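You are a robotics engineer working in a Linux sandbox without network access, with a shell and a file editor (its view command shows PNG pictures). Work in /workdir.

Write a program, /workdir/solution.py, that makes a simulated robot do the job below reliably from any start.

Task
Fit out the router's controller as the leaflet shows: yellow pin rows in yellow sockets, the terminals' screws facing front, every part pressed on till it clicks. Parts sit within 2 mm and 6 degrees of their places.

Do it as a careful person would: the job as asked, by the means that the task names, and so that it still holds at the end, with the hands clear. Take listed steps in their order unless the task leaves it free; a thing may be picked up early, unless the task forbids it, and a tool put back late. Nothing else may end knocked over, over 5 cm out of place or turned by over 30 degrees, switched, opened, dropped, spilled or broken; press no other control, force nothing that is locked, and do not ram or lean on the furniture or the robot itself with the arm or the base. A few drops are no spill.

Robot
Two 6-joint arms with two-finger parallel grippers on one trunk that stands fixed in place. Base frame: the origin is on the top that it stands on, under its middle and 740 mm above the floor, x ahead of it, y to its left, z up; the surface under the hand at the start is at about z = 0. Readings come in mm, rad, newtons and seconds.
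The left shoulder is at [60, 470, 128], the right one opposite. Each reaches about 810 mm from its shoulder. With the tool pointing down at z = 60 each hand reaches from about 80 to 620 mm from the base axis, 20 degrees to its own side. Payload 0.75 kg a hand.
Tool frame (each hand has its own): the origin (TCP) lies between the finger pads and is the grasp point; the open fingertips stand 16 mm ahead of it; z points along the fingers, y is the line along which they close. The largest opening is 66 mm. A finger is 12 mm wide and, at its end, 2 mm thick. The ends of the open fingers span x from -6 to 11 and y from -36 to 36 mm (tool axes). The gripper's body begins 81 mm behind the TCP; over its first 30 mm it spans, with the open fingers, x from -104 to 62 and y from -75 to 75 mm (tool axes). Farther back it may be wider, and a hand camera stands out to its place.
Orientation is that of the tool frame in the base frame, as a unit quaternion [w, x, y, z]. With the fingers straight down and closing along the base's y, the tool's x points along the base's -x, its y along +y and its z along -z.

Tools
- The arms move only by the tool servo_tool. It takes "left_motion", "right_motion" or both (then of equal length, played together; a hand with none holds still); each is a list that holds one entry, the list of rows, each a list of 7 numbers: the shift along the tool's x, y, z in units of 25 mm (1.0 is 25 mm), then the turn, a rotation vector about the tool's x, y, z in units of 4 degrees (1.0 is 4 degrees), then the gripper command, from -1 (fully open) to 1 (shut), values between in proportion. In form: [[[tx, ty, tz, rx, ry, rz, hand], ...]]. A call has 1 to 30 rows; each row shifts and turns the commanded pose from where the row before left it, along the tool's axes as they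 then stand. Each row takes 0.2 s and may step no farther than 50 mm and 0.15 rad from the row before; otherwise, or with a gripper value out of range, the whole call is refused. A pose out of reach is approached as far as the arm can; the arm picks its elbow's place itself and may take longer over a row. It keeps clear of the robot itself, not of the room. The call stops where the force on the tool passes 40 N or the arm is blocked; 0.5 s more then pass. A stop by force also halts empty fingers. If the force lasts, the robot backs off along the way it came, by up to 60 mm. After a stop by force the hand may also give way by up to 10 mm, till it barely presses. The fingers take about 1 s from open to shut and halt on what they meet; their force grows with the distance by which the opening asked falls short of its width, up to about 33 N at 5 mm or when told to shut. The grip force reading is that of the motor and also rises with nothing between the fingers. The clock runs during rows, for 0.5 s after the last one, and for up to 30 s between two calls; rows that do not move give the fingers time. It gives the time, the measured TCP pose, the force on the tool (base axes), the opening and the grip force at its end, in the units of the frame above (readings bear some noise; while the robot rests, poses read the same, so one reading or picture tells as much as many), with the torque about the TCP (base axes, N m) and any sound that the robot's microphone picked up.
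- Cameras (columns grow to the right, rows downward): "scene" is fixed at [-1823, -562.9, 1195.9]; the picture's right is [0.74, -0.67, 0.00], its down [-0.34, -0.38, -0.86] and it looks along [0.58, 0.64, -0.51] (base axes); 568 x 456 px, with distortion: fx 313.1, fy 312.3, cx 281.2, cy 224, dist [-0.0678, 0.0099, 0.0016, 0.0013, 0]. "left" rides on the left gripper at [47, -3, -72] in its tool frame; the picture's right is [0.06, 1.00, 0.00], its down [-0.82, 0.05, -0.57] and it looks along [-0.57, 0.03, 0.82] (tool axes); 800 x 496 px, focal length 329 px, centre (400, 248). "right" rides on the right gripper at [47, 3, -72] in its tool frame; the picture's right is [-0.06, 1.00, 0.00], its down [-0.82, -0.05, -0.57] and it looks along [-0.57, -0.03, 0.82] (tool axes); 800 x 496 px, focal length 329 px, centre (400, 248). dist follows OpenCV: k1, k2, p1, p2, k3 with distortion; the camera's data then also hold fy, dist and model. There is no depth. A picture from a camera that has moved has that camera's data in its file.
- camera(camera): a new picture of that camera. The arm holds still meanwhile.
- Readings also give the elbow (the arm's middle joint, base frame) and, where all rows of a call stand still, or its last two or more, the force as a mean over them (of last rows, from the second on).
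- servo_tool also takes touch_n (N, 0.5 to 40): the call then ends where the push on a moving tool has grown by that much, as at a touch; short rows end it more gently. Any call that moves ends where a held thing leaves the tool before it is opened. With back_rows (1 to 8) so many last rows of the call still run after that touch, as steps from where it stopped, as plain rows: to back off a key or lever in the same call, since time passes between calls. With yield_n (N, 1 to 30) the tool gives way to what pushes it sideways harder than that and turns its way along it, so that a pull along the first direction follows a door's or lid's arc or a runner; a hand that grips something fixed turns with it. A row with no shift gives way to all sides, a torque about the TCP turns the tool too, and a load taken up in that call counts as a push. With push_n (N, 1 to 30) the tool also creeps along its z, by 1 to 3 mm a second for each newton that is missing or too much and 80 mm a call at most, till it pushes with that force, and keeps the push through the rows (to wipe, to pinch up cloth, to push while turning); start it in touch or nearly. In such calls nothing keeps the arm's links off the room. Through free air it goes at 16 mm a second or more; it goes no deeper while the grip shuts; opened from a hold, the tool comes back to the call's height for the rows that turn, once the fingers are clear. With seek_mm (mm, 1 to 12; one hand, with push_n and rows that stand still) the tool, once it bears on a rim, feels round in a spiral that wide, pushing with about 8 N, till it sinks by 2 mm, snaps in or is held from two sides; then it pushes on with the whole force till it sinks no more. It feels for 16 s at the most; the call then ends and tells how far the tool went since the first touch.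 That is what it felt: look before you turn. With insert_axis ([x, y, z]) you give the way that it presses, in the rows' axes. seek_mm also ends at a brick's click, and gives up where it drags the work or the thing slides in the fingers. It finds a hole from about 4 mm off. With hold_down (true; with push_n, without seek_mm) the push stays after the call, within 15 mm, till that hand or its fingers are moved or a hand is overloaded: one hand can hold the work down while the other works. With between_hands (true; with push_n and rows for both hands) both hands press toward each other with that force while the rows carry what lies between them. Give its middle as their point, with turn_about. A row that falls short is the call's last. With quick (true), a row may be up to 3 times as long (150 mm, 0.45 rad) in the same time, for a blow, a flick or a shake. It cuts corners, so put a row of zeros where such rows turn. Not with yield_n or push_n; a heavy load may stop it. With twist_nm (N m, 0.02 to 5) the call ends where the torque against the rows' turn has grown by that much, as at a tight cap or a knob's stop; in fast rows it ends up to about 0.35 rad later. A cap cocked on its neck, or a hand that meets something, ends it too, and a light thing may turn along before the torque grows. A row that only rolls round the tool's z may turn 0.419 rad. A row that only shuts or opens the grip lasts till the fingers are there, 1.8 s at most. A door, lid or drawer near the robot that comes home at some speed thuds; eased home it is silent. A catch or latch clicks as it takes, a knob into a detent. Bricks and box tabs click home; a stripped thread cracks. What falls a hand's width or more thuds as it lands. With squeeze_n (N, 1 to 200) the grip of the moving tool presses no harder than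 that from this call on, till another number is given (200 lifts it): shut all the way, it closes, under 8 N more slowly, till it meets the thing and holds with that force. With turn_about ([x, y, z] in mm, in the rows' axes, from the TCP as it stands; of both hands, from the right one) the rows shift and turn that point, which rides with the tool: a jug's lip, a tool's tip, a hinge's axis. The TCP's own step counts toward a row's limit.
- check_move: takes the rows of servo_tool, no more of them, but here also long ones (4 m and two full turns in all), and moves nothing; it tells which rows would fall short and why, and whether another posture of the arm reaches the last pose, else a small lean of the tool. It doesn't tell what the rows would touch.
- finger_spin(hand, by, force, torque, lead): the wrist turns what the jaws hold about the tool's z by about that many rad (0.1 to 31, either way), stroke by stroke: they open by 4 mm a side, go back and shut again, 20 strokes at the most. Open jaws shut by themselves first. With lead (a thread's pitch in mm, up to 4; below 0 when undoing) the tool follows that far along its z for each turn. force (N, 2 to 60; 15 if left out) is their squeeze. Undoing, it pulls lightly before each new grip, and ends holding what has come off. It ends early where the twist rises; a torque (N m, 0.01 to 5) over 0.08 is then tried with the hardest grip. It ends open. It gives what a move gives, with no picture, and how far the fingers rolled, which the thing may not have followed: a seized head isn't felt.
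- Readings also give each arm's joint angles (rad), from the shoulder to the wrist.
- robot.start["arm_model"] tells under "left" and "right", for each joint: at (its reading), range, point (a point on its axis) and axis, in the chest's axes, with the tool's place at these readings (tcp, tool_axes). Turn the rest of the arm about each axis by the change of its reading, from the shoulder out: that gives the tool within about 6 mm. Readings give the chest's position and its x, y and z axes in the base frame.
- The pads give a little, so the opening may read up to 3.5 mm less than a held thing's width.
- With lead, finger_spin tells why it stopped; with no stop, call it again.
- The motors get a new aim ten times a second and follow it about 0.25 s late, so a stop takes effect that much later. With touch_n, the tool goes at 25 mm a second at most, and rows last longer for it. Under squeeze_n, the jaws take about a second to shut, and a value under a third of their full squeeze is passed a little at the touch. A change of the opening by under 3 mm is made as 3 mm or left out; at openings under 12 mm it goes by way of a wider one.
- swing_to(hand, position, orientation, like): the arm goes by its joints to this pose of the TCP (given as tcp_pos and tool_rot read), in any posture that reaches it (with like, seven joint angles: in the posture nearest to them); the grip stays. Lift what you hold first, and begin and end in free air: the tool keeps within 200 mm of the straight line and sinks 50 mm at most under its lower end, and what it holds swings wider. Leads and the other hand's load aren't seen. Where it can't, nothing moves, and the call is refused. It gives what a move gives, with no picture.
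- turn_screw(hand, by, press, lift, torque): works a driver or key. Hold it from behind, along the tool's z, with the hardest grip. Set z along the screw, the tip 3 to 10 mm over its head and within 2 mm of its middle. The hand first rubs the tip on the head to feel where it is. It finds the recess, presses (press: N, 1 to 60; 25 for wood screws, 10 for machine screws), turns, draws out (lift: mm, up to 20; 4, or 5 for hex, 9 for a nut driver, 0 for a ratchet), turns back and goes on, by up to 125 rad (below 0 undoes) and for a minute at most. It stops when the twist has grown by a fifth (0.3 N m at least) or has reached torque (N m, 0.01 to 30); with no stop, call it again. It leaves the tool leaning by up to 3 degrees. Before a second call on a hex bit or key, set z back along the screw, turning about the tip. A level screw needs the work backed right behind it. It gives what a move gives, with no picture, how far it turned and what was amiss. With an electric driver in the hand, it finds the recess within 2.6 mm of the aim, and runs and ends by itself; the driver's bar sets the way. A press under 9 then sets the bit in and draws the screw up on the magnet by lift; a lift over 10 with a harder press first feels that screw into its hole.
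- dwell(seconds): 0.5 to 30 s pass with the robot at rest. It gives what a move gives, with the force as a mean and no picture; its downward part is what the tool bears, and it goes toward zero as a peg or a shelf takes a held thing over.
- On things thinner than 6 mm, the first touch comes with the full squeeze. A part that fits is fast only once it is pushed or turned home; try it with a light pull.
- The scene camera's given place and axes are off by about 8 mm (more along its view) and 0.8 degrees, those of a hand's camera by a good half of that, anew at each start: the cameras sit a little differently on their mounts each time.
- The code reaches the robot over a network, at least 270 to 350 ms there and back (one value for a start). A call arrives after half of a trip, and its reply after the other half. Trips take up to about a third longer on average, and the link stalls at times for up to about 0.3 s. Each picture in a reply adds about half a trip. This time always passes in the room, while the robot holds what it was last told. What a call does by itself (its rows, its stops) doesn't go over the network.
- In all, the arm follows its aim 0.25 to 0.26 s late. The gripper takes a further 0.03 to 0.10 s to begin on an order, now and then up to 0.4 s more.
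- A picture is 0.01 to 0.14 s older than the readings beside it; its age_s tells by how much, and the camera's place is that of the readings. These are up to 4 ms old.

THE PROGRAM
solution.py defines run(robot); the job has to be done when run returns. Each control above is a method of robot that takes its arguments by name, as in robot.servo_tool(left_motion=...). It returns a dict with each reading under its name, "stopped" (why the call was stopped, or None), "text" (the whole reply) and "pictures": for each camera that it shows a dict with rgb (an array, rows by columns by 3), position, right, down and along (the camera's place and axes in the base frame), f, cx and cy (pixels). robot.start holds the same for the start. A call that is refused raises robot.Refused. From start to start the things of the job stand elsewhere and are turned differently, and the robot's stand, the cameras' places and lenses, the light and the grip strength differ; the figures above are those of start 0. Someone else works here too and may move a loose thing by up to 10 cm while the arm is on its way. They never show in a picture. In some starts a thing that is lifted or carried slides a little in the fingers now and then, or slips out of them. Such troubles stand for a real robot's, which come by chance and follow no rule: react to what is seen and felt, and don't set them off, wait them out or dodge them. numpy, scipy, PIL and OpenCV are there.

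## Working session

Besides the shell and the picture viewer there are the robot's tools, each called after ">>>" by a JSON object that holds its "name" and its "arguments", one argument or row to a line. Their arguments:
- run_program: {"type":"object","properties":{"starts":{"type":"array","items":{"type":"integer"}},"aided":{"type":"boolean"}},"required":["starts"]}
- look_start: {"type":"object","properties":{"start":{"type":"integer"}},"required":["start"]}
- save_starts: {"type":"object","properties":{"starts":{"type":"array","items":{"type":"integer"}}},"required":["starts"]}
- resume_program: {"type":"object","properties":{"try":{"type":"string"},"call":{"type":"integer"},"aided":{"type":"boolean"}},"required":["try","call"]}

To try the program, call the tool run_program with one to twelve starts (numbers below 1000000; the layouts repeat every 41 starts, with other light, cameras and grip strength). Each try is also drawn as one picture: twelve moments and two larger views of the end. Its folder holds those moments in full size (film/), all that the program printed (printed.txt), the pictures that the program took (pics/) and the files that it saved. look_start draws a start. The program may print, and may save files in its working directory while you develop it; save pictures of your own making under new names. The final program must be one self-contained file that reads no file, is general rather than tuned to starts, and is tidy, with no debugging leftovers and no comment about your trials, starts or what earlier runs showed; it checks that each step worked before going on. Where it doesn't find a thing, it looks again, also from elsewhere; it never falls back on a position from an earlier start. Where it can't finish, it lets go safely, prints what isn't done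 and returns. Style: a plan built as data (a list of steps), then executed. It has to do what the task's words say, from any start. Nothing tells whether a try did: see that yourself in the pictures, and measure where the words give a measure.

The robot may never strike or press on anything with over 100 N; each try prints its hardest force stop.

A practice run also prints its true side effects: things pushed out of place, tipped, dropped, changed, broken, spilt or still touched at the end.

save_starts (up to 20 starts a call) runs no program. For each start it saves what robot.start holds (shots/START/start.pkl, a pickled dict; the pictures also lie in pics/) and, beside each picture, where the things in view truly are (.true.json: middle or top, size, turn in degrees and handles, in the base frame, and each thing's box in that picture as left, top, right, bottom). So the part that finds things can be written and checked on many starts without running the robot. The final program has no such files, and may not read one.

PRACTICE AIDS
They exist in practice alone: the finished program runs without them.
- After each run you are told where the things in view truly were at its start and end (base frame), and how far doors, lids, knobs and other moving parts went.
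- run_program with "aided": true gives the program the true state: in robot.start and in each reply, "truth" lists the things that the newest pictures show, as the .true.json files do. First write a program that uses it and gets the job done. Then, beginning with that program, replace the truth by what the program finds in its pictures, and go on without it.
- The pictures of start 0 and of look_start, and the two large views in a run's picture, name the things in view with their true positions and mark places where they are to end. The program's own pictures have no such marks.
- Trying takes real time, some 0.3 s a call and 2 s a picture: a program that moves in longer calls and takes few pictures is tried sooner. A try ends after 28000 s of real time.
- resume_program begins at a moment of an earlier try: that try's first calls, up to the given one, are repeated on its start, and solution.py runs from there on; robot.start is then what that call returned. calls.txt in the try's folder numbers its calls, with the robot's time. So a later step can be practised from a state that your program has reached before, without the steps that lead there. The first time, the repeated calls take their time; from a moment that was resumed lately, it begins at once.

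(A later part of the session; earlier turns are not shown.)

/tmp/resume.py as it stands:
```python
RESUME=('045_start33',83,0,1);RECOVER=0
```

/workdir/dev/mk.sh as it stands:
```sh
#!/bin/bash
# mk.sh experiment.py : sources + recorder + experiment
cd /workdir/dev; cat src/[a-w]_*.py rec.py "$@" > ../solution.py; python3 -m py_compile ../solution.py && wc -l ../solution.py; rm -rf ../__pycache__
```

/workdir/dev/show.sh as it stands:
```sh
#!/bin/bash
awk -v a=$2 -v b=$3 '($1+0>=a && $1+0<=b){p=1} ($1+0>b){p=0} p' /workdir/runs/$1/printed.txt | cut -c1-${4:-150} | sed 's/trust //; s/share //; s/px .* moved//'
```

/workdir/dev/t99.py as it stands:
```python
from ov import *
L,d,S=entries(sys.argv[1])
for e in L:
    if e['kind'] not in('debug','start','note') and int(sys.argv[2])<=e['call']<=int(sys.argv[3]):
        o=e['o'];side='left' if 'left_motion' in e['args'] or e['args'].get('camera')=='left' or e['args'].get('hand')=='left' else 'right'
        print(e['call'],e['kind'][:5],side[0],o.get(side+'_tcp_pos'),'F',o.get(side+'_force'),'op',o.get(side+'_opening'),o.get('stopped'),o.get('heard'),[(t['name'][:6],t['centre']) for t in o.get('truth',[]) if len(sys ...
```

```bash
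cd /workdir/dev; cat final.sh; cat res.sh; ls; ls /workdir; wc -l src/*
```

```text
#!/bin/bash
cd /workdir/dev; cat head.txt src/[a-x]_*.py | grep -v '^ *DEBUG(' > ../solution.py; python3 -m py_compile ../solution.py; rm -rf ../__pycache__; cp ../solution.py final_solution.py; python3 lint.py ../solution.py; wc ../solution.py
#!/bin/bash
# res.sh RUN call firststep laststep [recover]
cd /workdir/dev; echo "RESUME=('$1',$2,$3,$4);RECOVER=${5:-0}" > /tmp/resume.py; ./mk.sh /tmp/resume.py e9.py
arm0.py
base0.py
bmodel.py
board1.pkl
board2.pkl
cal1.pkl
cal7.pkl
chk.py
dv.py
e1.py
e10.py
e2.py
e3.py
e4.py
e5.py
e6.py
e7.py
e8.py
e9.py
ed_tmp.py
final.sh
final_solution.py
geo.py
head.txt
kin.py
lint.py
lv.py
mk.sh
ov.py
pm2.py
pmodel.py
pp.pkl
rec.py
res.sh
s.sh
show.sh
sm.py
src
src_v1
src_v2
src_v3
src_v4
sub.py
t1.py
t10.py
t100.py
t101.py
t102.py
t103.py
t104.py
t105.py
t106.py
t107.py
t108.py
t109.py
t11.py
t110.py
t111.py
t112.py
t113.py
t114.py
t115.py
t12.py
t13.py
t14.py
t15.py
t16.py
t17.py
t18.py
t19.py
t2.py
t20.py
t21.py
t22.py
t23.py
t24.py
t25.py
t26.py
t27.py
t28.py
t29.py
t3.py
t30.py
t31.py
t4.py
t40.py
t41.py
t42.py
t43.py
t44.py
t45.py
t46.py
t47.py
t48.py
t49.py
t5.py
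t50.py
t51.py
t6.py
t60.py
t61.py
t62.py
t63.py
t64.py
t65.py
t66.py
t67.py
t68.py
t7.py
t70.py
t71.py
t72.py
t73.py
t74.py
t75.py
t76.py
t77.py
t78.py
t79.py
t8.py
t80.py
t81.py
t82.py
t83.py
t84.py
t85.py
t86.py
t9.py
t90.py
t91.py
t92.py
t93.py
t94.py
t95.py
t96.py
t97.py
t98.py
t99.py
tr.py
tr2.py
v.py
dev
pics
runs
shots
solution.py
start0
   129 src/a_geo.py
   228 src/b_shapes.py
   166 src/c_vision.py
   141 src/d_models.py
    76 src/e_find.py
    94 src/f_search.py
    77 src/g_calibration.py
   233 src/h_scene.py
   174 src/i_arm.py
   399 src/j_planner.py
   261 src/k_cell.py
   349 src/l_job.py
    17 src/m_plan.py
    15 src/x_run.py
  2359 total
```

```bash
cd /workdir/dev; ./final.sh; cat src/l_job.py src/m_plan.py src/x_run.py
```

```text
twice MERIT
twice MATERIAL
  2342  14745 117941 ../solution.py


# ---------------------------------------------------------------- handling the parts

PROBES = np.array([(0, 0), (0, 0), (0, .9), (0, -.9), (.9, 0), (-.9, 0)])
FORCES = (9, 13, 16, 19, 23, 28, 33, 38)
SLOPE = np.radians(4.5)


def askew(stands):
    """Whether a part's height over its place and its slope call for another push."""
    return stands[0] > 3.5 or norm(stands[1:]) > SLOPE


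class Fitter(Cell):
    """Picks parts up, passes them from hand to hand and presses them into their seats."""

    def steer(self, arm, part, approach, backs, span):
        """Bring a hand to a pose on a part, looking at the part before each stretch of the way."""
        giver = arm.partner
        for back in backs:
            shot, tilt = self.look(arm, masking=False), .1 if part.T[2, 2] > UPRIGHT else span / 3
            covariance, fingers = spread(span / 4, [tilt, tilt, span / 3]), NOTHING
            if giver.part:
                hand = part.T @ inv(giver.hold)
                covariance = along(hand, spread(span / 4, [1, span / 4, 1]))
                fingers = apply(hand, finger_outline(giver.opening + 2))
            seen = max((self.scene.follow(part, shot, covariance, reach, fingers) for reach in {5, span}),
                       key=lambda seen: seen.trust)
            DEBUG('close_in', shot, kind=part.kind, seen=seen, before=part.T)
            if seen.trust < .22 or gap(seen.T, part.T)[1] > 15:
                raise Trouble(f'the {part.kind.name} is not as expected')
            part.T, span = seen.T, 5
            arm.slide(part.T @ approach @ shift(z=-back))

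    def take(self, arm, part, option):
        """Close the fingers on a part, once they are in their place; a move that overshoots shows less friction."""
        goal, width = part.T @ option.approach, option.grasp.width
        miss = unstep(inv(goal) @ arm.tool)
        for _ in range(4):
            if (np.abs(miss[:3]) < [1.3, 1.5, 1.]).all():
                break
            arm.slide(goal, free=False)
            before, miss = miss, unstep(inv(goal) @ arm.tool)
            if before[:3] @ miss[:3] < 0:
                arm.band[1:3] *= .75
        if arm.partner.part and miss[2] < -3:
            raise Trouble(f'the fingers have stopped short of the {part.kind.name}')
        arm.grip(0)
        DEBUG('gripped', None, opening=arm.opening, width=width, miss=miss[:3])
        if not max(width - 4.5, .6) < arm.opening < width + (.4 if arm.partner.part else 2.5):
            raise Trouble(f'the grip on the {part.kind.name} is not right')
        arm.part, arm.hold = part, inv(option.grasp.T @ step(miss * ALONG_PADS))

    def release(self, arm, opening, back=HOVER):
        arm.part = None
        arm.grip(opening)
        arm.slide(arm.tool @ shift(z=-back))

    def pick(self, part, option):
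        arm = self.arms[option.side]
        DEBUG('PICK', None, kind=part.kind, side=arm.side, cost=option.cost, at=part.centre.round(), tilt=np.degrees(np.arccos(min(part.T[2, 2],1))), width=option.grasp.width, opening=option.opening, lean=np.degrees(np.arccos(min(1,-(part.T @ option.approach)[2, 2]))))
        arm.width = option.opening
        self.travel(arm, part.T @ option.approach @ shift(z=-HOVER))
        self.steer(arm, part, option.approach, (15, 0), 10)
        self.take(arm, part, option)
        if not part.socket:
            part.found_at = part.T
        try:
            arm.slide(shift(z=HOVER) @ arm.tool)
        except Trouble:
            if arm.opening < 1:
                raise
            arm.part, part.snags = None, part.snags + 1
            if part.snags > 2:
                self.scene.forget(part)
            raise Trouble(f'the {part.kind.name} is caught on something')
        self.inspect(arm, fresh=True)

    def hand_over(self, giver, option, opening):
        taker, part = giver.partner, giver.part
        DEBUG('PASS', None, kind=part.kind, side=taker.side, cost=option.cost, width=option.grasp.width, opening=opening)
        self.travel(giver, self.planner.meeting(giver, taker, option.grasp))
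        self.inspect(giver)
        taker.width = opening
        self.travel(taker, part.T @ option.approach @ shift(z=-STAND_OFF), False)
        self.steer(taker, part, option.approach, (32, 15, 0), 15)
        self.take(taker, part, option)
        try:
            self.release(giver, giver.opening + 10, STAND_OFF)
        except Trouble:  # a fingertip may have been gripped along with the part, so the part is taken back
            giver.grip(0)
            if giver.opening > 1:
                giver.part, taker.part = part, None
            raise
        self.park(giver)
        self.inspect(taker, fresh=True)

    def put_down(self, arm):
        part = arm.part
        place, option = self.planner.depot(arm, arm.grasp)
        DEBUG('PUT', None, kind=part.kind, side=arm.side, place=f6(place))
        self.travel(arm, shift(z=HOVER) @ place @ inv(arm.hold))
        arm.slide(shift(z=-1) @ place @ inv(arm.hold), free=False)
        part.T, part.trust, part.socket = place, .7, None
        self.release(arm, option.opening)

    def touch(self, part, option, depth):
        """Bring the fingertips to a part, aiming so much lower; gives the arm."""
        arm = self.arms[option.side]
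        arm.width = option.grasp.width
        self.travel(arm, part.T @ option.approach @ shift(z=-HOVER))
        self.steer(arm, part, option.approach, (15, 6), 6)
        arm.slide(shift(z=-depth) @ part.T @ option.approach, free=False)
        return arm

    def let_off(self, arm):
        arm.slide(arm.tool @ shift(z=-HOVER))
        arm.grip(arm.width + 20)

    def shove(self, part):
        """Push a part that can't be gripped where it lies into the open."""
        option, way = self.planner.shoving(part)
        DEBUG('SHOVE', None, kind=part.kind, side=option.side, cost=option.cost, way=way)
        part.tried.append((option.side, option.grasp.T))
        arm = self.touch(part, option, 0)
        arm.slide(shift(*way) @ part.T @ option.approach, free=False)
        arm.slide(shift(*-4 * unit(way)) @ arm.tool, free=False)
        part.T = shift(*way - 8 * unit(way)) @ part.T
        self.let_off(arm)

    def push(self, arm, point, depth, forces=FORCES):
        """Press till it clicks, gives by the depth or slips sideways, harder only if it stays put; tells of a click."""
        start, clicks, forces, moved = arm.tool[:3, 3], arm.clicks, list(forces), np.zeros(3)
        try:
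            while forces and arm.clicks == clicks and -moved[2] < depth and norm(moved[:2]) < 2.5:
                force, height = forces[0], moved[2]
                arm.press(force, point, (-moved[0], -moved[1], -1))
                DEBUG('pressed', None, force=force, clicks=arm.clicks - clicks, z=arm.tool[2, 3])
                moved = arm.tool[:3, 3] - start
                if moved[2] > height - .8:
                    forces.pop(0)
            if arm.clicks > clicks:
                arm.press(min(force, 13), point)
            arm.press(0, point)
        except Trouble:
            pass
        return arm.clicks > clicks

    def insert(self, arm, option):
        """Set the held part on its socket and press it, till it clicks or at least stands well in."""
        part, seat, clicks = arm.part, option.seat, arm.clicks
        board, place, drift, watcher = self.scene.fixture('board'), seat.T @ option.twin, np.zeros(2), None

        def goal(height, aside):
            if not self.planner.option(arm.side, self.scene.goal(option), arm.grasp, self.planner.room(), 3):
                raise Trouble(f'the {part.kind.name} has slid in the fingers')
            return board @ shift(*aside, seat.entry + height) @ place @ inv(arm.hold)

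        def inside(miss):
            return miss[:, 2].max() < seat.entry - 2.5 and norm(miss[:, :2].mean(0)) < 1.8

        self.travel(arm, goal(22, drift))
        for attempt, probe in enumerate(PROBES):
            if attempt == (0 if part.kind.name in ('cover', 'fuse') else 1):
                watcher = self.post(arm)
            if not attempt:
                board = self.gauge(arm, option, board, watcher)[0]
            arm.slide(goal(7, probe + drift))
            board = self.gauge(arm, option, board, watcher)[0]
            for allowed in (.7, .8, .9, 1.1, 1.4, 1.8):
                arm.slide(goal(2.5, probe + drift))
                arm.slide(goal(-2.5, probe + drift), free=False)
                if arm.clicks > clicks:
                    return
                miss = self.gauge(arm, option, board, watcher)[1]
                if norm(miss[:, :2] - probe).max() < allowed or inside(miss):
                    break
                drift -= .5 * np.clip(miss[:, :2].mean(0) - probe, -1.5, 1.5)
            else:
                break
            for forces in (FORCES[:5], FORCES[4:]) if attempt < 4 else (FORCES,):
                if self.push(arm, part.centre, seat.entry + 2, forces):
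                    return
                if not inside(self.gauge(arm, option, board, watcher)[1]):
                    break
            else:
                return
        raise Trouble(f'the {part.kind.name} does not go in')

    def tamp(self, part, height, slope=np.zeros(2)):
        """Press on a part in its socket with the fingertips: on its middle, or gently on its high side till that is level.

        Gives the arm, and whether it clicked.
        """
        spot = .85 * np.abs(part.kind.foot[:, :2]).max(0) * unit(slope)
        part.T = self.scene.goal(part.socket) @ shift(z=height) @ pose(rot(np.array([slope[1], -slope[0], 0])))
        part.tamps += 1
        option = self.planner.tamping(part, spot)
        DEBUG('TAMP', None, kind=part.kind, side=option.side, cost=option.cost, spot=spot)
        clicks = self.arms[option.side].clicks
        arm = self.touch(part, option, 2)
        if arm.clicks == clicks:
            depth, forces = (slope @ spot, FORCES[:2 + part.tamps]) if slope.any() else (8, FORCES)
            self.push(arm, apply(arm.tool, FINGERTIP), depth, forces)
        self.let_off(arm)
        return arm, arm.clicks > clicks

    def level(self, part, arm=None):
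        """See that a part that is home stands level; a fault that two views agree on is pressed out."""
        lines, views = [], []
        for _ in range(8):
            stands, arm = self.check(arm or self.observe(part, lines), part), None
            DEBUG('STANDS', None, kind=part.kind, stands=np.r_[stands[0], np.degrees(stands[1:])] if stands is not None else None)
            if stands is None:
                continue
            views.append(stands)
            stands = np.median(views, 0)
            if not askew(stands):
                return
            if sum(map(askew, views)) > 1:
                self.tamp(part, stands[0], stands[1:] * (norm(stands[1:]) > SLOPE and not part.kind.stands))
                lines, views = [], []
        print(f'The {part.kind.name} could not be seen to stand level.')

    def finish(self, part, arm, clicked):
        """Make sure that a part that has been let go in its socket is home."""
        if not clicked:
            arm, clicked = self.tamp(part, 2)
        DEBUG('SEATED', None, clicked=clicked)
        if not clicked:
            stands = self.check(self.observe(part, []), part)
            if stands is None or stands[0] > 1.2 or part.tamps < 2:
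                raise Trouble(f'the {part.kind.name} has not clicked')
        part.seat, part.T = part.socket.seat, self.scene.goal(part.socket)
        self.level(part, arm if clicked and part.kind.name != 'cover' else None)

    def seat(self, arm, option):
        part, clicks = arm.part, arm.clicks
        DEBUG('SEAT', None, kind=part.kind, side=arm.side, cost=option.cost, y=option.seat.T[1, 3], opening=option.opening, tool=f6(option.twin @ inv(arm.hold)))
        part.socket, part.tamps = option, 0
        try:
            self.insert(arm, option)
        except Trouble:
            if arm.clicks == clicks:
                raise
        self.release(arm, option.opening)
        self.finish(part, arm, arm.clicks > clicks)

    def fetch(self, seats):
        """Pick up a part for these seats, or else what is in the way; one that stands in its socket is pressed first."""
        part, boxed_in = self.planner.blocker(seats) or self.find(seats[0].kind), []
        while part:
            before = part.T
            stands = self.check(self.observe(part, []), part) if part.socket else None
            if stands is None:
                part.T, part.socket = before, None
                self.examine(part)
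            elif part.tamps < 2:
                return self.finish(part, None, False)
            else:
                part.T = part.T @ shift(z=stands[0])
            option = self.planner.from_table(part, part.T, self.scene.open_seats(part.kind))[1]
            part.failures += 1
            if option:
                part.tried.append((option.side, option.grasp.T))
                part.passes = 0
                return self.pick(part, option)
            boxed_in.append(part)
            near = [other for other in self.scene.loose() if other not in boxed_in and norm(other.centre - part.centre) < 60]
            part = min(near, key=lambda other: norm(other.centre - boxed_in[-1].centre), default=None)
        return self.shove(boxed_in[0])

    def advance(self, seats):
        """Take the next step toward filling one of these seats."""
        arm = next((arm for arm in self.arms.values() if arm.part), None)
        if arm is None:
            return self.fetch(seats)
        part, planner = arm.part, self.planner
        part.passes += 1
        if part.kind is not seats[0].kind or planner.blocker(seats, part):
            return self.put_down(arm)
        if part.passes > 4:  # something that has gone unnoticed may be in the way
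            self.put_down(arm)
            return self.scan(part.kind, self.scene.fixture('board')[:3, 3], .42)
        direct = planner.seating(arm.side, arm.grasp, seats, planner.room(), 1.5)
        if not part.kind.stands and part.passes < 4 and (direct is None or direct.cost > 4 + part.passes):
            cost, _, option, opening = planner.best_pair([Option(0, arm.side, arm.grasp, 0)],
                                                         planner.seatings(arm.partner.side, part, seats))
            if option and (direct is None or cost + 3 < direct.cost):
                part.tried.append((option.side, option.grasp.T))
                return self.hand_over(arm, option, opening)
        if direct is None:
            return self.put_down(arm)
        part.passes += 1
        return self.seat(arm, direct)

    def recover(self):
        """After a mishap: find out what the hands hold, and back them off from whatever they are near."""
        for arm in sorted(self.arms.values(), key=lambda arm: bool(arm.part)):
            part = arm.part
            try:
                if part:
                    arm.grip(0)
                    if arm.opening < 1:
                        print(f'The {part.kind.name} has slipped out of the fingers.')
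                        if part.socket and gap(part.T, self.scene.goal(part.socket))[0] > 45:
                            part.socket = None
                        arm.part, part.T = None, shift(z=self.scene.ground(part.centre) + 8 - part.centre[2]) @ part.T
                if not arm.part and arm.width == 0:
                    arm.grip(arm.opening + 10)
                if Solids(arm.bodies(arm.q)).clearance(self.planner.room(arm=arm)) < 12:
                    arm.slide(shift(z=25) @ arm.tool if arm.part else arm.tool @ shift(z=-HOVER))
                if arm.part:
                    self.inspect(arm)
            except MISHAPS as trouble:
                print(f'While backing off, {trouble}.')

    def attempt(self, action, subject):
        try:
            action(subject)
        except MISHAPS as trouble:
            print(f'Backing off: {trouble}.')
            self.recover()

    def fit(self, name):
        """Fill all seats of one kind of part."""
        scene, kind = self.scene, KINDS[name]
        for _ in range(25 * len(scene.open_seats(kind))):
            if scene.open_seats(kind):
                self.attempt(self.advance, scene.open_seats(kind))
        if scene.open_seats(kind):
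            raise Trouble(f'the {name} could not be fitted')
        scene.parts = [part for part in scene.parts if part not in scene.loose(kind)]

    def review(self):
        """Look at every fitted part once more, as fitting its neighbours may have tilted it."""
        for part in [part for part in self.scene.parts if part.seat]:
            self.attempt(self.level, part)

    def withdraw(self):
        """Lay down whatever is still held and take both hands away."""
        for arm in list(self.arms.values()) * 2:
            try:
                if arm.part:
                    self.put_down(arm)
                self.park(arm)
            except MISHAPS:
                self.recover()


# ---------------------------------------------------------------- the plan, in the leaflet's order

PLAN = [
    ('look the table over', Fitter.survey, []),
    ('fit the stepper drivers', Fitter.fit, ['driver']),
    ('fit the processor module', Fitter.fit, ['module']),
    ('fit the relay', Fitter.fit, ['relay']),
    ('fit the fuse', Fitter.fit, ['fuse']),
    ('fit the motor terminals', Fitter.fit, ['motor terminal']),
    ('fit the power terminal', Fitter.fit, ['power terminal']),
    ('check the parts on the board', Fitter.review, []),
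    ('fit the cover', Fitter.fit, ['cover']),
    ('fit the fan', Fitter.fit, ['fan']),
    ('fit the speed knob', Fitter.fit, ['knob']),
]


def run(robot):
    fitter, steps = Fitter(robot), list(PLAN)
    try:
        while steps:
            name, action, arguments = steps[0]
            action(fitter, *arguments)
            print(f'Done: {name}.')
            steps.pop(0)
    except MISHAPS as trouble:
        print(f'Giving up: {trouble}.')
    fitter.withdraw()
    if steps:
        print('Not done: ' + ', '.join(name for name, _, _ in steps) + '.')
```

```bash
cd /workdir/dev; ./res.sh 056_start1058 296 0 10; tail -30 ../solution.py; cat e9.py | head -80
```

```text
2416 ../solution.py
        else:
            e[a]=b
            if a not in('before','T','covariance'): txt+=f' {a} {np.round(b,2).tolist() if isinstance(b,(float,np.ndarray,np.floating)) else b}'
    if 'before' in e:
        F=shot.tool if tag in('inspect','close_in') else np.eye(4);m=KINDS[e['name']].shape.middle if 'name' in e else np.zeros(3);x=offset(e['T'],e['before'],m)
        txt+=f" moved {np.r_[x[:3]@F[:3,:3],np.degrees(x[3:]@F[:3,:3])].round(1).tolist()}"
    LOG.append(e)
    if tag not in('survey','follow'): print(COUNTER[0],tag+txt,flush=True)
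RESUME=('056_start1058',296,0,10);RECOVER=0
import os,sys,traceback
def run(robot):
    robot=Rec(robot)
    if 'RESUME' in globals():
        COUNTER[0]=RESUME[1];fitter=restore(robot,pickle.load(open(f'/workdir/runs/{RESUME[0]}/snaps.pkl','rb'))[RESUME[1]])
    else: fitter=Fitter(robot)
    CELL.append(fitter);steps=list(PLAN[1:]);t0=time.time();bad=''
    try:
        try:
            if 'RESUME' in globals():
                if RECOVER: fitter.recover()
                steps=steps[RESUME[2]:RESUME[3]]
            else: fitter.survey()
            while steps:
                name,action,arguments=steps[0];action(fitter,*arguments);print(f'Done: {name}.');steps.pop(0)
        except MISHAPS as trouble:
            print(f'Giving up: {trouble}.')
        fitter.withdraw()
        if steps: bad='Not done: ' + ', '.join(name for name, _, _ in steps) + '.';print(bad)
    except BaseException: bad='CRASH';print('CRASH',traceback.format_exc())
    finally: save();print('calls',COUNTER[0],'real',round(time.time()-t0),'cpu',round(time.process_time()));print(' '*3000+'.'+bad[:60])
import os,sys,traceback
def run(robot):
    robot=Rec(robot)
    if 'RESUME' in globals():
        COUNTER[0]=RESUME[1];fitter=restore(robot,pickle.load(open(f'/workdir/runs/{RESUME[0]}/snaps.pkl','rb'))[RESUME[1]])
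    else: fitter=Fitter(robot)
    CELL.append(fitter);steps=list(PLAN[1:]);t0=time.time();bad=''
    try:
        try:
            if 'RESUME' in globals():
                if RECOVER: fitter.recover()
                steps=steps[RESUME[2]:RESUME[3]]
            else: fitter.survey()
            while steps:
                name,action,arguments=steps[0];action(fitter,*arguments);print(f'Done: {name}.');steps.pop(0)
        except MISHAPS as trouble:
            print(f'Giving up: {trouble}.')
        fitter.withdraw()
        if steps: bad='Not done: ' + ', '.join(name for name, _, _ in steps) + '.';print(bad)
    except BaseException: bad='CRASH';print('CRASH',traceback.format_exc())
    finally: save();print('calls',COUNTER[0],'real',round(time.time()-t0),'cpu',round(time.process_time()));print(' '*3000+'.'+bad[:60])
```

```bash
cd /workdir/dev; ./res.sh 056_start1058 296 0 2; ./show.sh 056_start1058 285 310 160
```

```text
2416 ../solution.py
286 search board [ 2.6775e+02  9.7000e-01 -1.0000e-02] mot[292,269,21]0.86 mot[293,186,22]0.85 fus[337,294,11]0.92 dri[302,47,23]0.66 fus[231,93,2]0.60 dri[302,
289 search board [ 2.6775e+02  9.7000e-01 -1.0000e-02] mot[292,269,21]0.86 mot[293,186,22]0.85 fus[337,294,11]0.92 dri[302,47,23]0.66 fus[231,93,2]0.60 dri[302,
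292 search board [ 2.6775e+02  9.7000e-01 -1.0000e-02] mot[292,269,21]0.86 mot[293,186,22]0.85 fus[337,294,11]0.92 dri[302,47,23]0.66 fus[231,93,2]0.60 dri[302,
294 examine driver 0.91 1.00 moved [2.3, 1.0, -0.9, -1.1, 0.6, 0.0]
Backing off: there is no way to take hold of the driver.
296 examine driver 0.90 1.00 moved [-0.3, -0.7, 0.1, 0.2, -0.2, -0.2]
Backing off: there is no way to take hold of the driver.
298 examine driver 0.91 1.00 moved [-0.1, 0.2, 0.1, 0.1, 0.3, 0.1]
Backing off: there is no way to take hold of the driver.
300 examine driver 0.89 1.00 moved [-0.0, -0.6, 0.1, -0.0, -0.1, 0.2]
Backing off: there is no way to take hold of the driver.
302 examine driver 0.90 1.00 moved [0.0, -0.2, 0.4, -0.3, 0.2, 0.2]
Backing off: there is no way to take hold of the driver.
304 examine driver 0.91 1.00 moved [0.0, 0.8, -0.1, 0.4, -0.1, -0.0]
Backing off: there is no way to take hold of the driver.
306 examine driver 0.90 1.00 moved [-0.0, -0.1, -0.1, -0.1, -0.3, -0.5]
Backing off: there is no way to take hold of the driver.
308 examine driver 0.89 1.00 moved [0.3, -0.2, 0.1, 0.1, 0.4, 0.3]
Backing off: there is no way to take hold of the driver.
310 examine driver 0.90 1.00 moved [-0.1, 0.1, -0.1, -0.3, -0.1, -0.1]
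Backing off: there is no way to take hold of the driver.
```

>>> {"name": "resume_program", "arguments": {
  "try": "056_start1058",
  "call": 296,
  "aided": true
}}

```text
start 1058: the program ran to its end; ended at 1298 s after 145 calls; force stops 0; side effects: none; picture: runs/057_start1058/film.png
truly, at the start (base frame, mm): stepper driver middle [396.0, -116.0, 11.0], turned 22.0 degrees; processor module middle [386.0, -59.0, 8.0], turned -63.0 degrees; relay middle [379.0, 109.0, 8.0], turned 89.0 degrees; fuse middle [332.0, 294.0, 12.0], turned -146.0 degrees; motor terminal middle [289.0, 187.0, 21.0], turned -61.0 degrees; motor terminal middle [287.0, 267.0, 21.0], turned -118.0 degrees; cover middle [192.0, -269.0, 8.0], turned -11.0 degrees; fan middle [525.0, -303.0, 14.0], turned 93.0 degrees; controller leaflet middle [548.0, -13.0, 133.0], turned -85.0 degrees
truly, at the end (base frame, mm): stepper driver middle [301.0, -46.0, 23.0], turned -90.0 degrees; stepper driver middle [301.0, 0.0, 23.0], turned -90.0 degrees; stepper driver middle [301.0, 46.0, 23.0], turned -90.0 degrees; cover middle [192.0, -269.0, 8.0], turned -11.0 degrees; fan middle [525.0, -303.0, 14.0], turned 93.0 degrees; speed knob middle [242.0, -154.0, 9.0], turned -77.0 degrees; stop pin middle [280.0, -558.0, 26.0], turned -90.0 degrees; rest button middle [225.0, -558.0, 21.0], turned -90.0 degrees; heel post middle [335.0, -580.0, 31.0], turned -90.0 degrees; stop pin middle [280.0, -610.0, 26.0], turned -90.0 degrees; rest button middle [225.0, -610.0, 21.0], turned -90.0 degrees; heel post middle [335.0, -640.0, 31.0], turned -90.0 degrees; stop pin middle [280.0, -662.0, 26.0], turned -90.0 degrees; rest button middle [225.0, -662.0, 21.0],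 turned -90.0 degrees
                                                                                                                                                                                                                                                                                                                                                                                                                                                                                                                                                                                                                                                                                                                                                                                                                                                                                                                                                                                                                                                                                                                                                                                                                                                                                                                                                                                                                                                                                                                                                                                                                                                                                                                                                                                                                                                                                                                                                                                                                                                                                                                                                                                                                                                                                                                                                                                                                                                                          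                                                                                                                        .
```

```bash
cd /workdir/dev; cut -c1-200 ../runs/057_start1058/printed.txt | grep -v -E 'close_in|gauge|pressed|inspect' | head -50
```

```text
298 examine driver trust 0.90 share 1.00 moved [0.1, 0.1, 0.1, 0.2, 0.1, -0.0]
298 SHOVE driver side right cost 7.15 way [80.0, 0.0, 0.0]
314 examine driver trust 0.70 share 1.00 moved [-23.0, 8.4, 3.6, 7.2, -4.3, 153.0]
314 PICK driver side right cost 4.29 at [42.0, -56.0, 11.0] tilt 98.46 width 15.3 opening 29.3 lean 36.54
Backing off: the driver is not as expected.
320 examine driver trust 0.00 share 1.00 moved [-7.1, 6.1, 2.2, -109.2, -11.5, 24.7]
Backing off: the driver is not where it was.
322 examine driver trust 0.55 share 1.00 moved [-0.7, -0.9, -0.0, 0.3, -0.1, 0.4]
324 examine driver trust 0.79 share 1.00 moved [-0.1, -1.0, 0.9, -0.5, 1.6, 0.5]
324 PICK driver side right cost 1.31 at [100.0, -59.0, 9.0] tilt 104.38 width 15.3 opening 29.3 lean 30.62
331 gripped opening 14.5 width 15.3 miss [0.72, 1.48, 0.14]
333 PASS driver side left cost 1.57 width 11.1 opening 25.1
344 gripped opening 9.9 width 11.1 miss [-0.58, -0.17, 0.25]
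348 SEAT driver side left cost 0.69 y -46.0 opening 24.9 tool [-1.9, -0.0, 33.2, 179.9, 0.2, 0.6]
350 board edges 0.74 covered False moved [1.4, 0.4, 0.5, -0.1, -0.2, 0.0]
352 board edges 0.75 covered False moved [0.2, 0.1, -0.0, 0.0, 0.0, -0.0]
355 board edges 0.73 covered False moved [0.1, -0.1, 0.1, 0.0, -0.0, 0.0]
363 board edges 0.74 covered False moved [0.1, -0.3, -0.2, -0.0, 0.0, -0.0]
Backing off: the driver has slid in the fingers.
367 PUT driver side left place [120.0, -60.0, 0.0, 0.0, 0.0, 121.0]
376 examine driver trust 0.80 share 1.00 moved [-0.9, -1.2, -0.9, 1.0, -0.6, -1.3]
376 PICK driver side right cost 0.55 at [119.0, -61.0, 10.0] tilt 0.0 width 11.1 opening 25.1 lean 0.0
383 gripped opening 9.9 width 11.1 miss [0.39, -0.86, -0.09]
385 SEAT driver side right cost 0.0 y -46.0 opening 24.9 tool [-2.1, -0.0, 29.3, 180.0, 0.0, 0.6]
388 board edges 0.74 covered False moved [1.1, -0.7, 0.2, 0.0, -0.1, -0.1]
390 board edges 0.75 covered False moved [0.1, 0.0, -0.3, 0.0, 0.1, -0.0]
393 board edges 0.71 covered False moved [0.1, -0.0, 0.0, 0.0, 0.0, 0.0]
396 board edges 0.7 covered False moved [-0.2, -0.0, 0.3, 0.0, 0.0, -0.0]
399 board edges 0.72 covered False moved [-0.3, -0.1, 0.2, 0.0, 0.0, 0.0]
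407 SEATED clicked True
408 board edges 0.72 covered False moved [0.9, -0.9, -0.0, 0.0, -0.1, -0.1]
408 check driver trust 0.89 share 1.00 moved [-0.1, -0.2, 0.3, 0.6, -0.2, -0.4]
408 STANDS driver stands [0.28, 0.17, 0.61]
Done: fit the stepper drivers.
411 examine module trust 0.80 share 1.00 moved [-0.2, -0.5, 3.2, -1.0, -4.0, 0.4]
411 PICK module side right cost 0.84 at [387.0, -61.0, 10.0] tilt 0.0 width 13.1 opening 27.1 lean 0.0
419 gripped opening 12.4 width 13.1 miss [0.21, 0.79, 0.61]
421 SEAT module side right cost 0.0 y 8.0 opening 27.4 tool [0.1, 1.0, 27.1, -127.0, 126.9, 0.4]
424 board edges 0.73 covered False moved [0.5, -0.7, -0.5, 0.1, -0.0, -0.1]
426 board edges 0.68 covered False moved [0.0, -0.2, 0.0, 0.0, -0.0, -0.0]
429 board edges 0.69 covered False moved [0.1, -0.1, 0.2, -0.0, 0.0, 0.0]
439 SEATED clicked True
440 board edges 0.72 covered False moved [0.5, -0.7, -0.2, 0.1, 0.0, -0.1]
440 check module trust 0.71 share 1.00 moved [-0.1, -0.4, 1.8, -2.1, -0.9, -0.2]
440 STANDS module stands [1.84, 0.93, -2.09]
Done: fit the processor module.
calls 441 real 281 cpu 69
                                                                                                                                                                                                        
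```

```bash
cd /workdir/dev; ./show.sh 056_start1056 26 115 190
```

```text
26 surveyed board [ 2.6779e+02 -9.8830e+01  1.0000e-02] fus[414,-22,9]0.66 mod[284,-56,21]0.71 mot[326,97,20]0.66 mot[320,152,21]0.65 fus[254,191,12]0.91 dri[227,55,18]0.44 mot[254,91,21]0.6
28 examine module 0.87 1.00 moved [-0.2, 0.7, 1.8, 4.4, 0.1, 0.3]
28 PICK module side right cost 0.98 at [284.0, -55.0, 23.0] tilt 0.0 width 13.1 opening 27.1 lean 0.0
31 close_in module 0.60 1.00 moved [1.0, 0.2, 1.1, -0.0, 0.0, 0.0]
33 close_in module 0.53 1.00 moved [-0.2, 0.1, 0.5, -0.0, 0.0, -0.2]
37 gripped opening 12.5 width 13.1 miss [0.26, -0.59, -0.98]
Backing off: the right arm was held up.
The module has slipped out of the fingers.
43 examine module 0.46 1.00 moved [-1.3, -0.8, 4.2, -4.1, 6.0, 18.1]
45 examine module 0.76 1.00 moved [1.7, 0.2, 2.9, -2.5, -2.7, -0.1]
45 PICK module side right cost 1.03 at [287.0, -61.0, 25.0] tilt 9.31 width 13.1 opening 27.1 lean 9.31
48 close_in module 0.84 1.00 moved [1.5, 0.3, 0.1, 0.6, 2.8, 0.4]
50 close_in module 0.82 1.00 moved [0.7, 0.3, -0.2, -0.9, 0.1, -0.2]
52 gripped opening 12.5 width 13.1 miss [1.06, 0.15, 0.69]
Backing off: the right arm was held up.
The module has slipped out of the fingers.
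58 examine module 0.79 1.00 moved [1.5, -0.6, 7.1, 0.7, 4.0, 2.6]
58 PICK module side right cost 1.88 at [286.0, -63.0, 25.0] tilt 12.53 width 44.3 opening 58.3 lean 12.53
60 close_in module 0.62 1.00 moved [-0.1, -0.8, -1.8, 1.7, 2.0, 0.4]
62 close_in module 0.63 1.00 moved [-0.3, 0.1, 0.3, 0.1, -0.4, -0.0]
68 gripped opening 43.9 width 44.3 miss [0.44, 0.12, 0.22]
Backing off: the right arm was held up.
The module has slipped out of the fingers.
74 examine module 0.68 1.00 moved [3.9, 0.3, 10.5, 3.0, 3.0, -0.4]
74 PICK module side right cost 1.55 at [289.0, -62.0, 29.0] tilt 13.32 width 44.3 opening 58.3 lean 13.08
77 close_in module 0.88 1.00 moved [0.5, -1.1, 0.1, 2.5, -1.1, -0.2]
79 close_in module 0.73 1.00 moved [-0.5, 0.1, 1.4, -1.0, -0.4, -0.9]
82 gripped opening 48.2 width 44.3 miss [0.12, -0.03, 0.66]
Backing off: the grip on the module is not right.
86 examine module 0.79 1.00 moved [1.5, -0.5, -1.3, -2.1, 2.5, -0.9]
86 PICK module side left cost 1.68 at [289.0, -63.0, 26.0] tilt 18.42 width 13.1 opening 27.1 lean 10.69
90 close_in module 0.89 1.00 moved [0.0, -0.2, -2.5, 1.9, 1.9, 0.3]
92 close_in module 0.90 1.00 moved [0.2, 0.1, -0.5, -0.5, -0.1, -0.1]
97 gripped opening 12.2 width 13.1 miss [-0.05, 0.57, -0.09]
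Backing off: the left arm was held up.
The module has slipped out of the fingers.
105 examine module 0.66 1.00 moved [2.2, 2.0, 4.7, 3.3, 1.1, -3.3]
105 PICK module side right cost 2.48 at [291.0, -61.0, 23.0] tilt 15.64 width 13.1 opening 27.1 lean 15.64
107 close_in module 0.78 1.00 moved [-2.0, 1.8, -5.7, -2.8, 0.7, -2.1]
109 close_in module 0.79 1.00 moved [-0.1, -0.4, 0.3, -0.7, -0.3, -0.1]
111 gripped opening 12.5 width 13.1 miss [0.34, 0.3, 0.25]
113 inspect module 0.57 0.86  [-0.3, 0.0, 0.9, 0.3, -3.8, -0.3]
113 PUT module side right place [119.5, -89.9, 1.3, 3.2, 2.7, 90.3]
```

```bash
cd /workdir/dev; export OMP_NUM_THREADS=1 OPENBLAS_NUM_THREADS=1; python3 t99.py 056_start1056 28 46 "processor module" | cut -c1-220; ls ../runs | grep -E 'start(31|72|113)$'; cat t98.py
```

```text
28 camer r None F None op None None None [('proces', [284.0, -58.0, 19.0])]
29 servo r [279.8, -389.9, 269.7] F [3.7, 1.0, 4.1] op 27.1 None None [('proces', [284.0, -58.0, 19.0])]
30 servo r [282.4, -56.6, 80.4] F [-1.5, -3.7, -2.0] op 27.1 None None [('proces', [284.0, -58.0, 19.0])]
31 camer r None F None op None None None [('proces', [284.0, -58.0, 19.0])]
32 servo r [282.9, -56.6, 55.3] F [-3.1, -6.1, -2.0] op 27.1 None None [('proces', [284.0, -58.0, 19.0])]
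33 camer r None F None op None None None [('proces', [284.0, -58.0, 19.0])]
34 servo r [283.1, -56.3, 38.4] F [2.9, 5.3, 0.2] op 27.1 None None [('proces', [284.0, -58.0, 19.0])]
35 servo r [283.0, -55.6, 41.2] F [-0.7, -1.2, -5.8] op 27.1 None None [('proces', [284.0, -58.0, 19.0])]
36 servo r [283.0, -55.3, 40.8] F [2.3, 3.6, 1.1] op 27.1 None None [('proces', [284.0, -58.0, 19.0])]
37 servo r [282.5, -56.4, 41.1] F [1.0, 1.0, 6.5] op 12.5 None None [('proces', [284.0, -58.0, 20.0])]
38 servo r [285.1, -60.6, 66.8] F [0.9, 2.3, 1.3] op 0.0 stopped in row 4 (right hand): the held thing left the tool; the commanded pose is now the measured one None [('proces', [285.0, -63.0, 21.0])]
39 servo r [285.1, -60.6, 66.8] F [0.9, 1.8, 0.8] op 0.0 None None [('proces', [285.0, -63.0, 21.0])]
40 servo r [285.1, -60.7, 66.7] F [0.7, 2.6, -0.1] op 9.9 None None [('proces', [285.0, -63.0, 21.0])]
41 swing r [285.1, -60.8, 66.8] F [-2.5, -5.8, -1.9] op 9.9 None None [('proces', [285.0, -63.0, 21.0])]
42 servo r [312.4, -74.6, 79.2] F [3.3, 3.9, -0.6] op 66.0 None None [('proces', [285.0, -63.0, 21.0])]
43 camer r None F None op None None None [('proces', [285.0, -63.0, 21.0])]
44 servo r [310.3, -51.6, 85.7] F [-1.3, -1.6, -1.8] op 66.0 None None [('proces', [285.0, -63.0, 21.0])]
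45 camer r None F None op None None None [('proces', [285.0, -63.0, 21.0])]
46 servo r [293.8, -55.7, 83.8] F [-3.9, -7.6, 1.0] op 27.1 None None [('proces', [285.0, -63.0, 21.0])]
040_start31
041_start31
042_start31
042_start72
043_start31
# t98.py run from to : contact sheet of the try's own pictures between two calls
import sys,glob,cv2,numpy as np
from lv import tile
d='/workdir/runs/'+sys.argv[1];a,b=map(int,sys.argv[2:4]);cols=int(sys.argv[4]) if len(sys.argv)>4 else 5
C=[l.split() for l in open(d+'/calls.txt')];C=[(int(c[0]),c[1]) for c in C if c[3]=='camera']
F=sorted((f for f in glob.glob(d+'/pics/*.png') if '/000_' not in f),key=lambda f:int(f.split('/')[-1].split('_')[0]))[-len(C):]
ims=[]
for (c,t),f in zip(C,F):
    if a<=c<=b:
        w=1560//cols;im=cv2.resize(cv2.imread(f)[::-1,::-1][60:460,150:650],(w,w*4//5),interpolation=cv2.INTER_AREA);cv2.putText(im,f'{c} {f.split("_")[-1][0]}',(4,16),0,.55,(0,255,255),2);ims.append(im)
cv2.imwrite('/tmp/v/o.png',tile(ims,cols));print(len(ims))
```

```bash
cd /workdir/dev; python3 t98.py 056_start1056 26 60 4
```

```text
9
```

View /tmp/v/o.png

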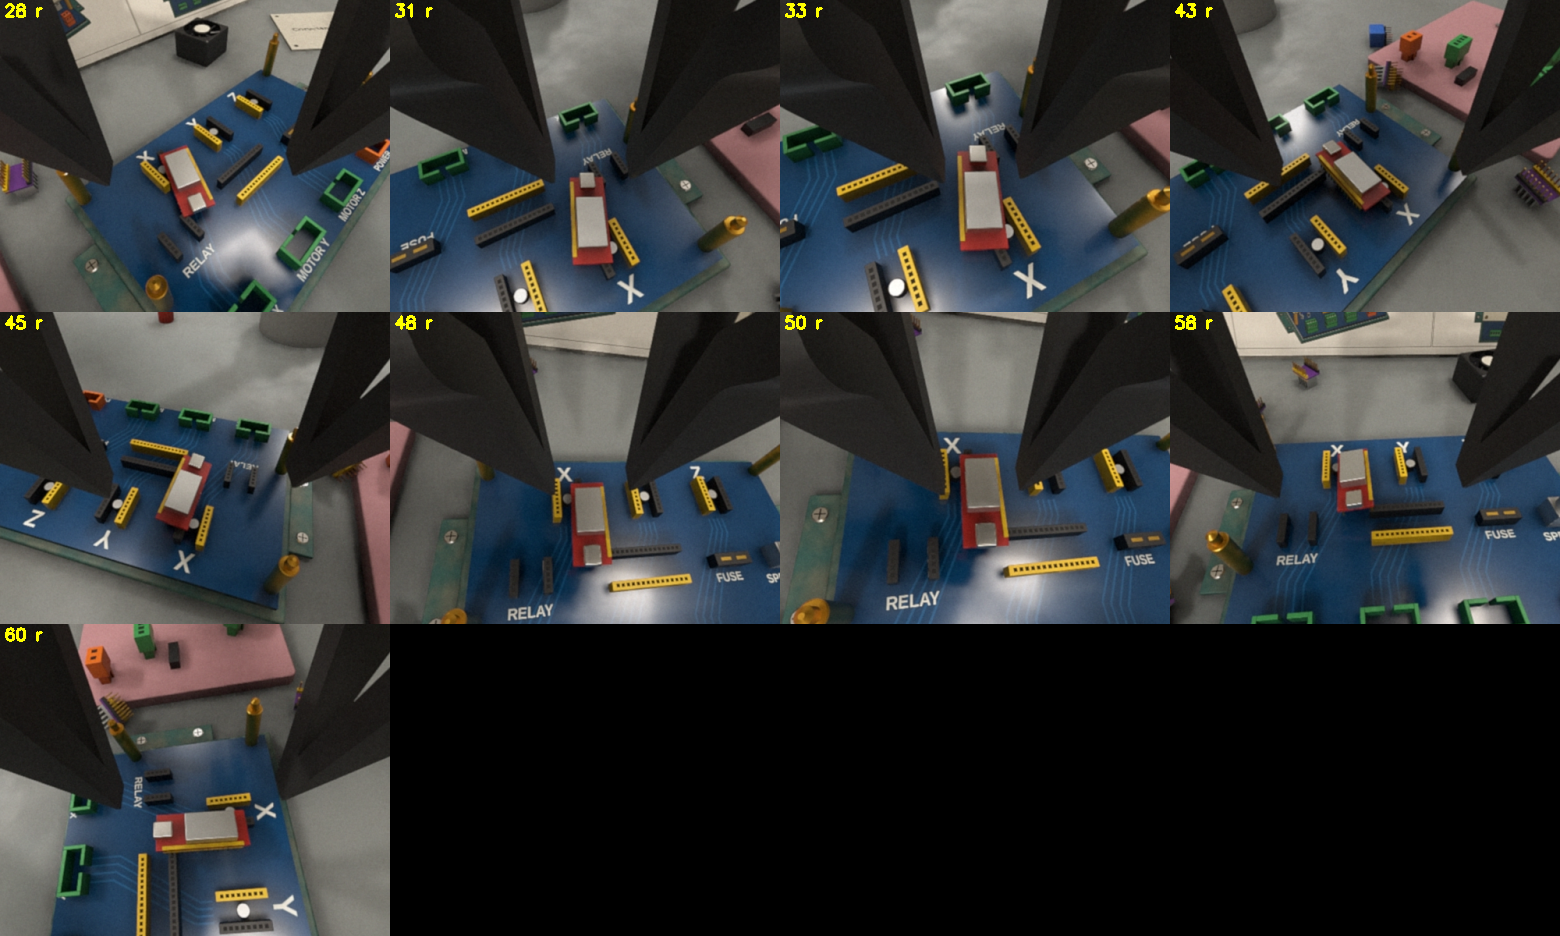

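```bash
cd /workdir/runs; for r in 040_start31 041_start31 042_start31 042_start72 043_start31; do echo == $r; grep -E 'PICK module|gripped|slipped|Backing|PUT' $r/printed.txt | head -6 | cut -c1-150; done; cd ../dev;  python3 t99.py 056_start1056 50 113 "processor module" | grep -E 'stopped|op 12|op 4[0-9]' | cut -c1-230
```

```text
== 040_start31
Backing off: the right arm was held up.
Backing off: the right arm was held up.
The module has slipped out of the fingers.
Backing off: the driver is not as expected.
Backing off: the module is not where it was.
Backing off: the knob is not where it was.
== 041_start31
28 PICK module side right cost 0.84 at [285.0, -56.0, 20.0] tilt 0.0 width 13.1 opening 27.1 lean 0.0
34 gripped opening 12.6 width 13.1 miss [-0.19, 0.66, -0.56]
Backing off: what was taken for a module does not come up.
48 gripped opening 19.7 width 20.3 miss [0.31, 0.94, 0.22]
50 PUT driver side left place [120.2, -89.9, 22.1, -126.8, -127.3, 1.3]
58 PICK module side right cost 0.88 at [284.0, -63.0, 25.0] tilt 8.35 width 13.1 opening 27.1 lean 8.35
== 042_start31
28 PICK module side right cost 0.86 at [285.0, -57.0, 20.0] tilt 7.0 width 13.1 opening 27.1 lean 7.0
34 gripped opening 12.6 width 13.1 miss [0.87, -0.11, 0.47]
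Backing off: what was taken for a module is stuck fast.
50 gripped opening 19.9 width 20.3 miss [-0.72, 0.74, 0.14]
63 gripped opening 10.1 width 11.1 miss [0.3, -0.2, 0.29]
Backing off: the driver does not go in.
== 042_start72
28 PICK module side right cost 0.84 at [285.0, -56.0, 20.0] tilt 0.0 width 13.1 opening 27.1 lean 0.0
34 gripped opening 14.8 width 13.1 miss [0.45, -0.2, 0.89]
Backing off: the right arm was held up.
The module has slipped out of the fingers.
43 PICK module side right cost 0.91 at [288.0, -63.0, 21.0] tilt 11.23 width 13.1 opening 27.1 lean 11.23
51 gripped opening 12.3 width 13.1 miss [0.23, 0.33, -0.75]
== 043_start31
28 PICK module side right cost 0.84 at [285.0, -56.0, 20.0] tilt 0.0 width 13.1 opening 27.1 lean 0.0
34 gripped opening 12.6 width 13.1 miss [0.33, 0.25, -0.54]
Backing off: the right arm was held up.
The module has slipped out of the fingers.
42 PICK module side right cost 0.87 at [286.0, -62.0, 22.0] tilt 7.59 width 13.1 opening 27.1 lean 7.59
49 gripped opening 12.6 width 13.1 miss [-0.3, 0.24, 0.55]
52 servo r [289.4, -62.2, 44.0] F [-2.6, -4.1, 0.4] op 12.5 None None [('proces', [285.0, -63.0, 22.0])]
53 servo r [289.3, -63.5, 74.7] F [0.4, 0.7, 0.0] op 0.0 stopped in row 5 (right hand): the held thing left the tool; the commanded pose is now the measured one None [('proces', [285.0, -64.0, 23.0])]
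68 servo r [292.3, -60.6, 40.7] F [4.8, 7.0, 0.0] op 43.9 None None [('proces', [285.0, -64.0, 24.0])]
69 servo r [291.0, -61.3, 69.7] F [0.8, 1.0, -0.1] op 0.0 stopped in row 5 (right hand): the held thing left the tool; the commanded pose is now the measured one None [('proces', [286.0, -64.0, 25.0])]
82 servo r [293.9, -70.5, 33.7] F [6.3, 4.4, 4.7] op 48.2 None None [('proces', [287.0, -64.0, 25.0])]
97 servo l [287.7, -64.1, 45.4] F [0.7, -3.1, 5.2] op 12.2 None None [('proces', [288.0, -64.0, 25.0])]
98 servo l [287.9, -63.7, 70.6] F [-3.6, 7.8, -2.1] op 0.0 stopped in row 4 (left hand): the held thing left the tool; the commanded pose is now the measured one None [('proces', [288.0, -64.0, 26.0])]
111 servo r [296.2, -63.5, 46.8] F [-0.1, -0.1, 0.3] op 12.5 None None [('proces', [288.0, -64.0, 26.0])]
112 servo r [296.9, -63.6, 80.6] F [-0.2, 0.9, -2.1] op 12.5 None None [('proces', [288.0, -65.0, 59.0])]
```

```bash
cd /workdir/dev; ./final.sh; grep -n -E 'DEBUG|truth|open\(|pickle' ../solution.py | head
```

```text
twice MERIT
twice MATERIAL
  2342  14745 117941 ../solution.py
```

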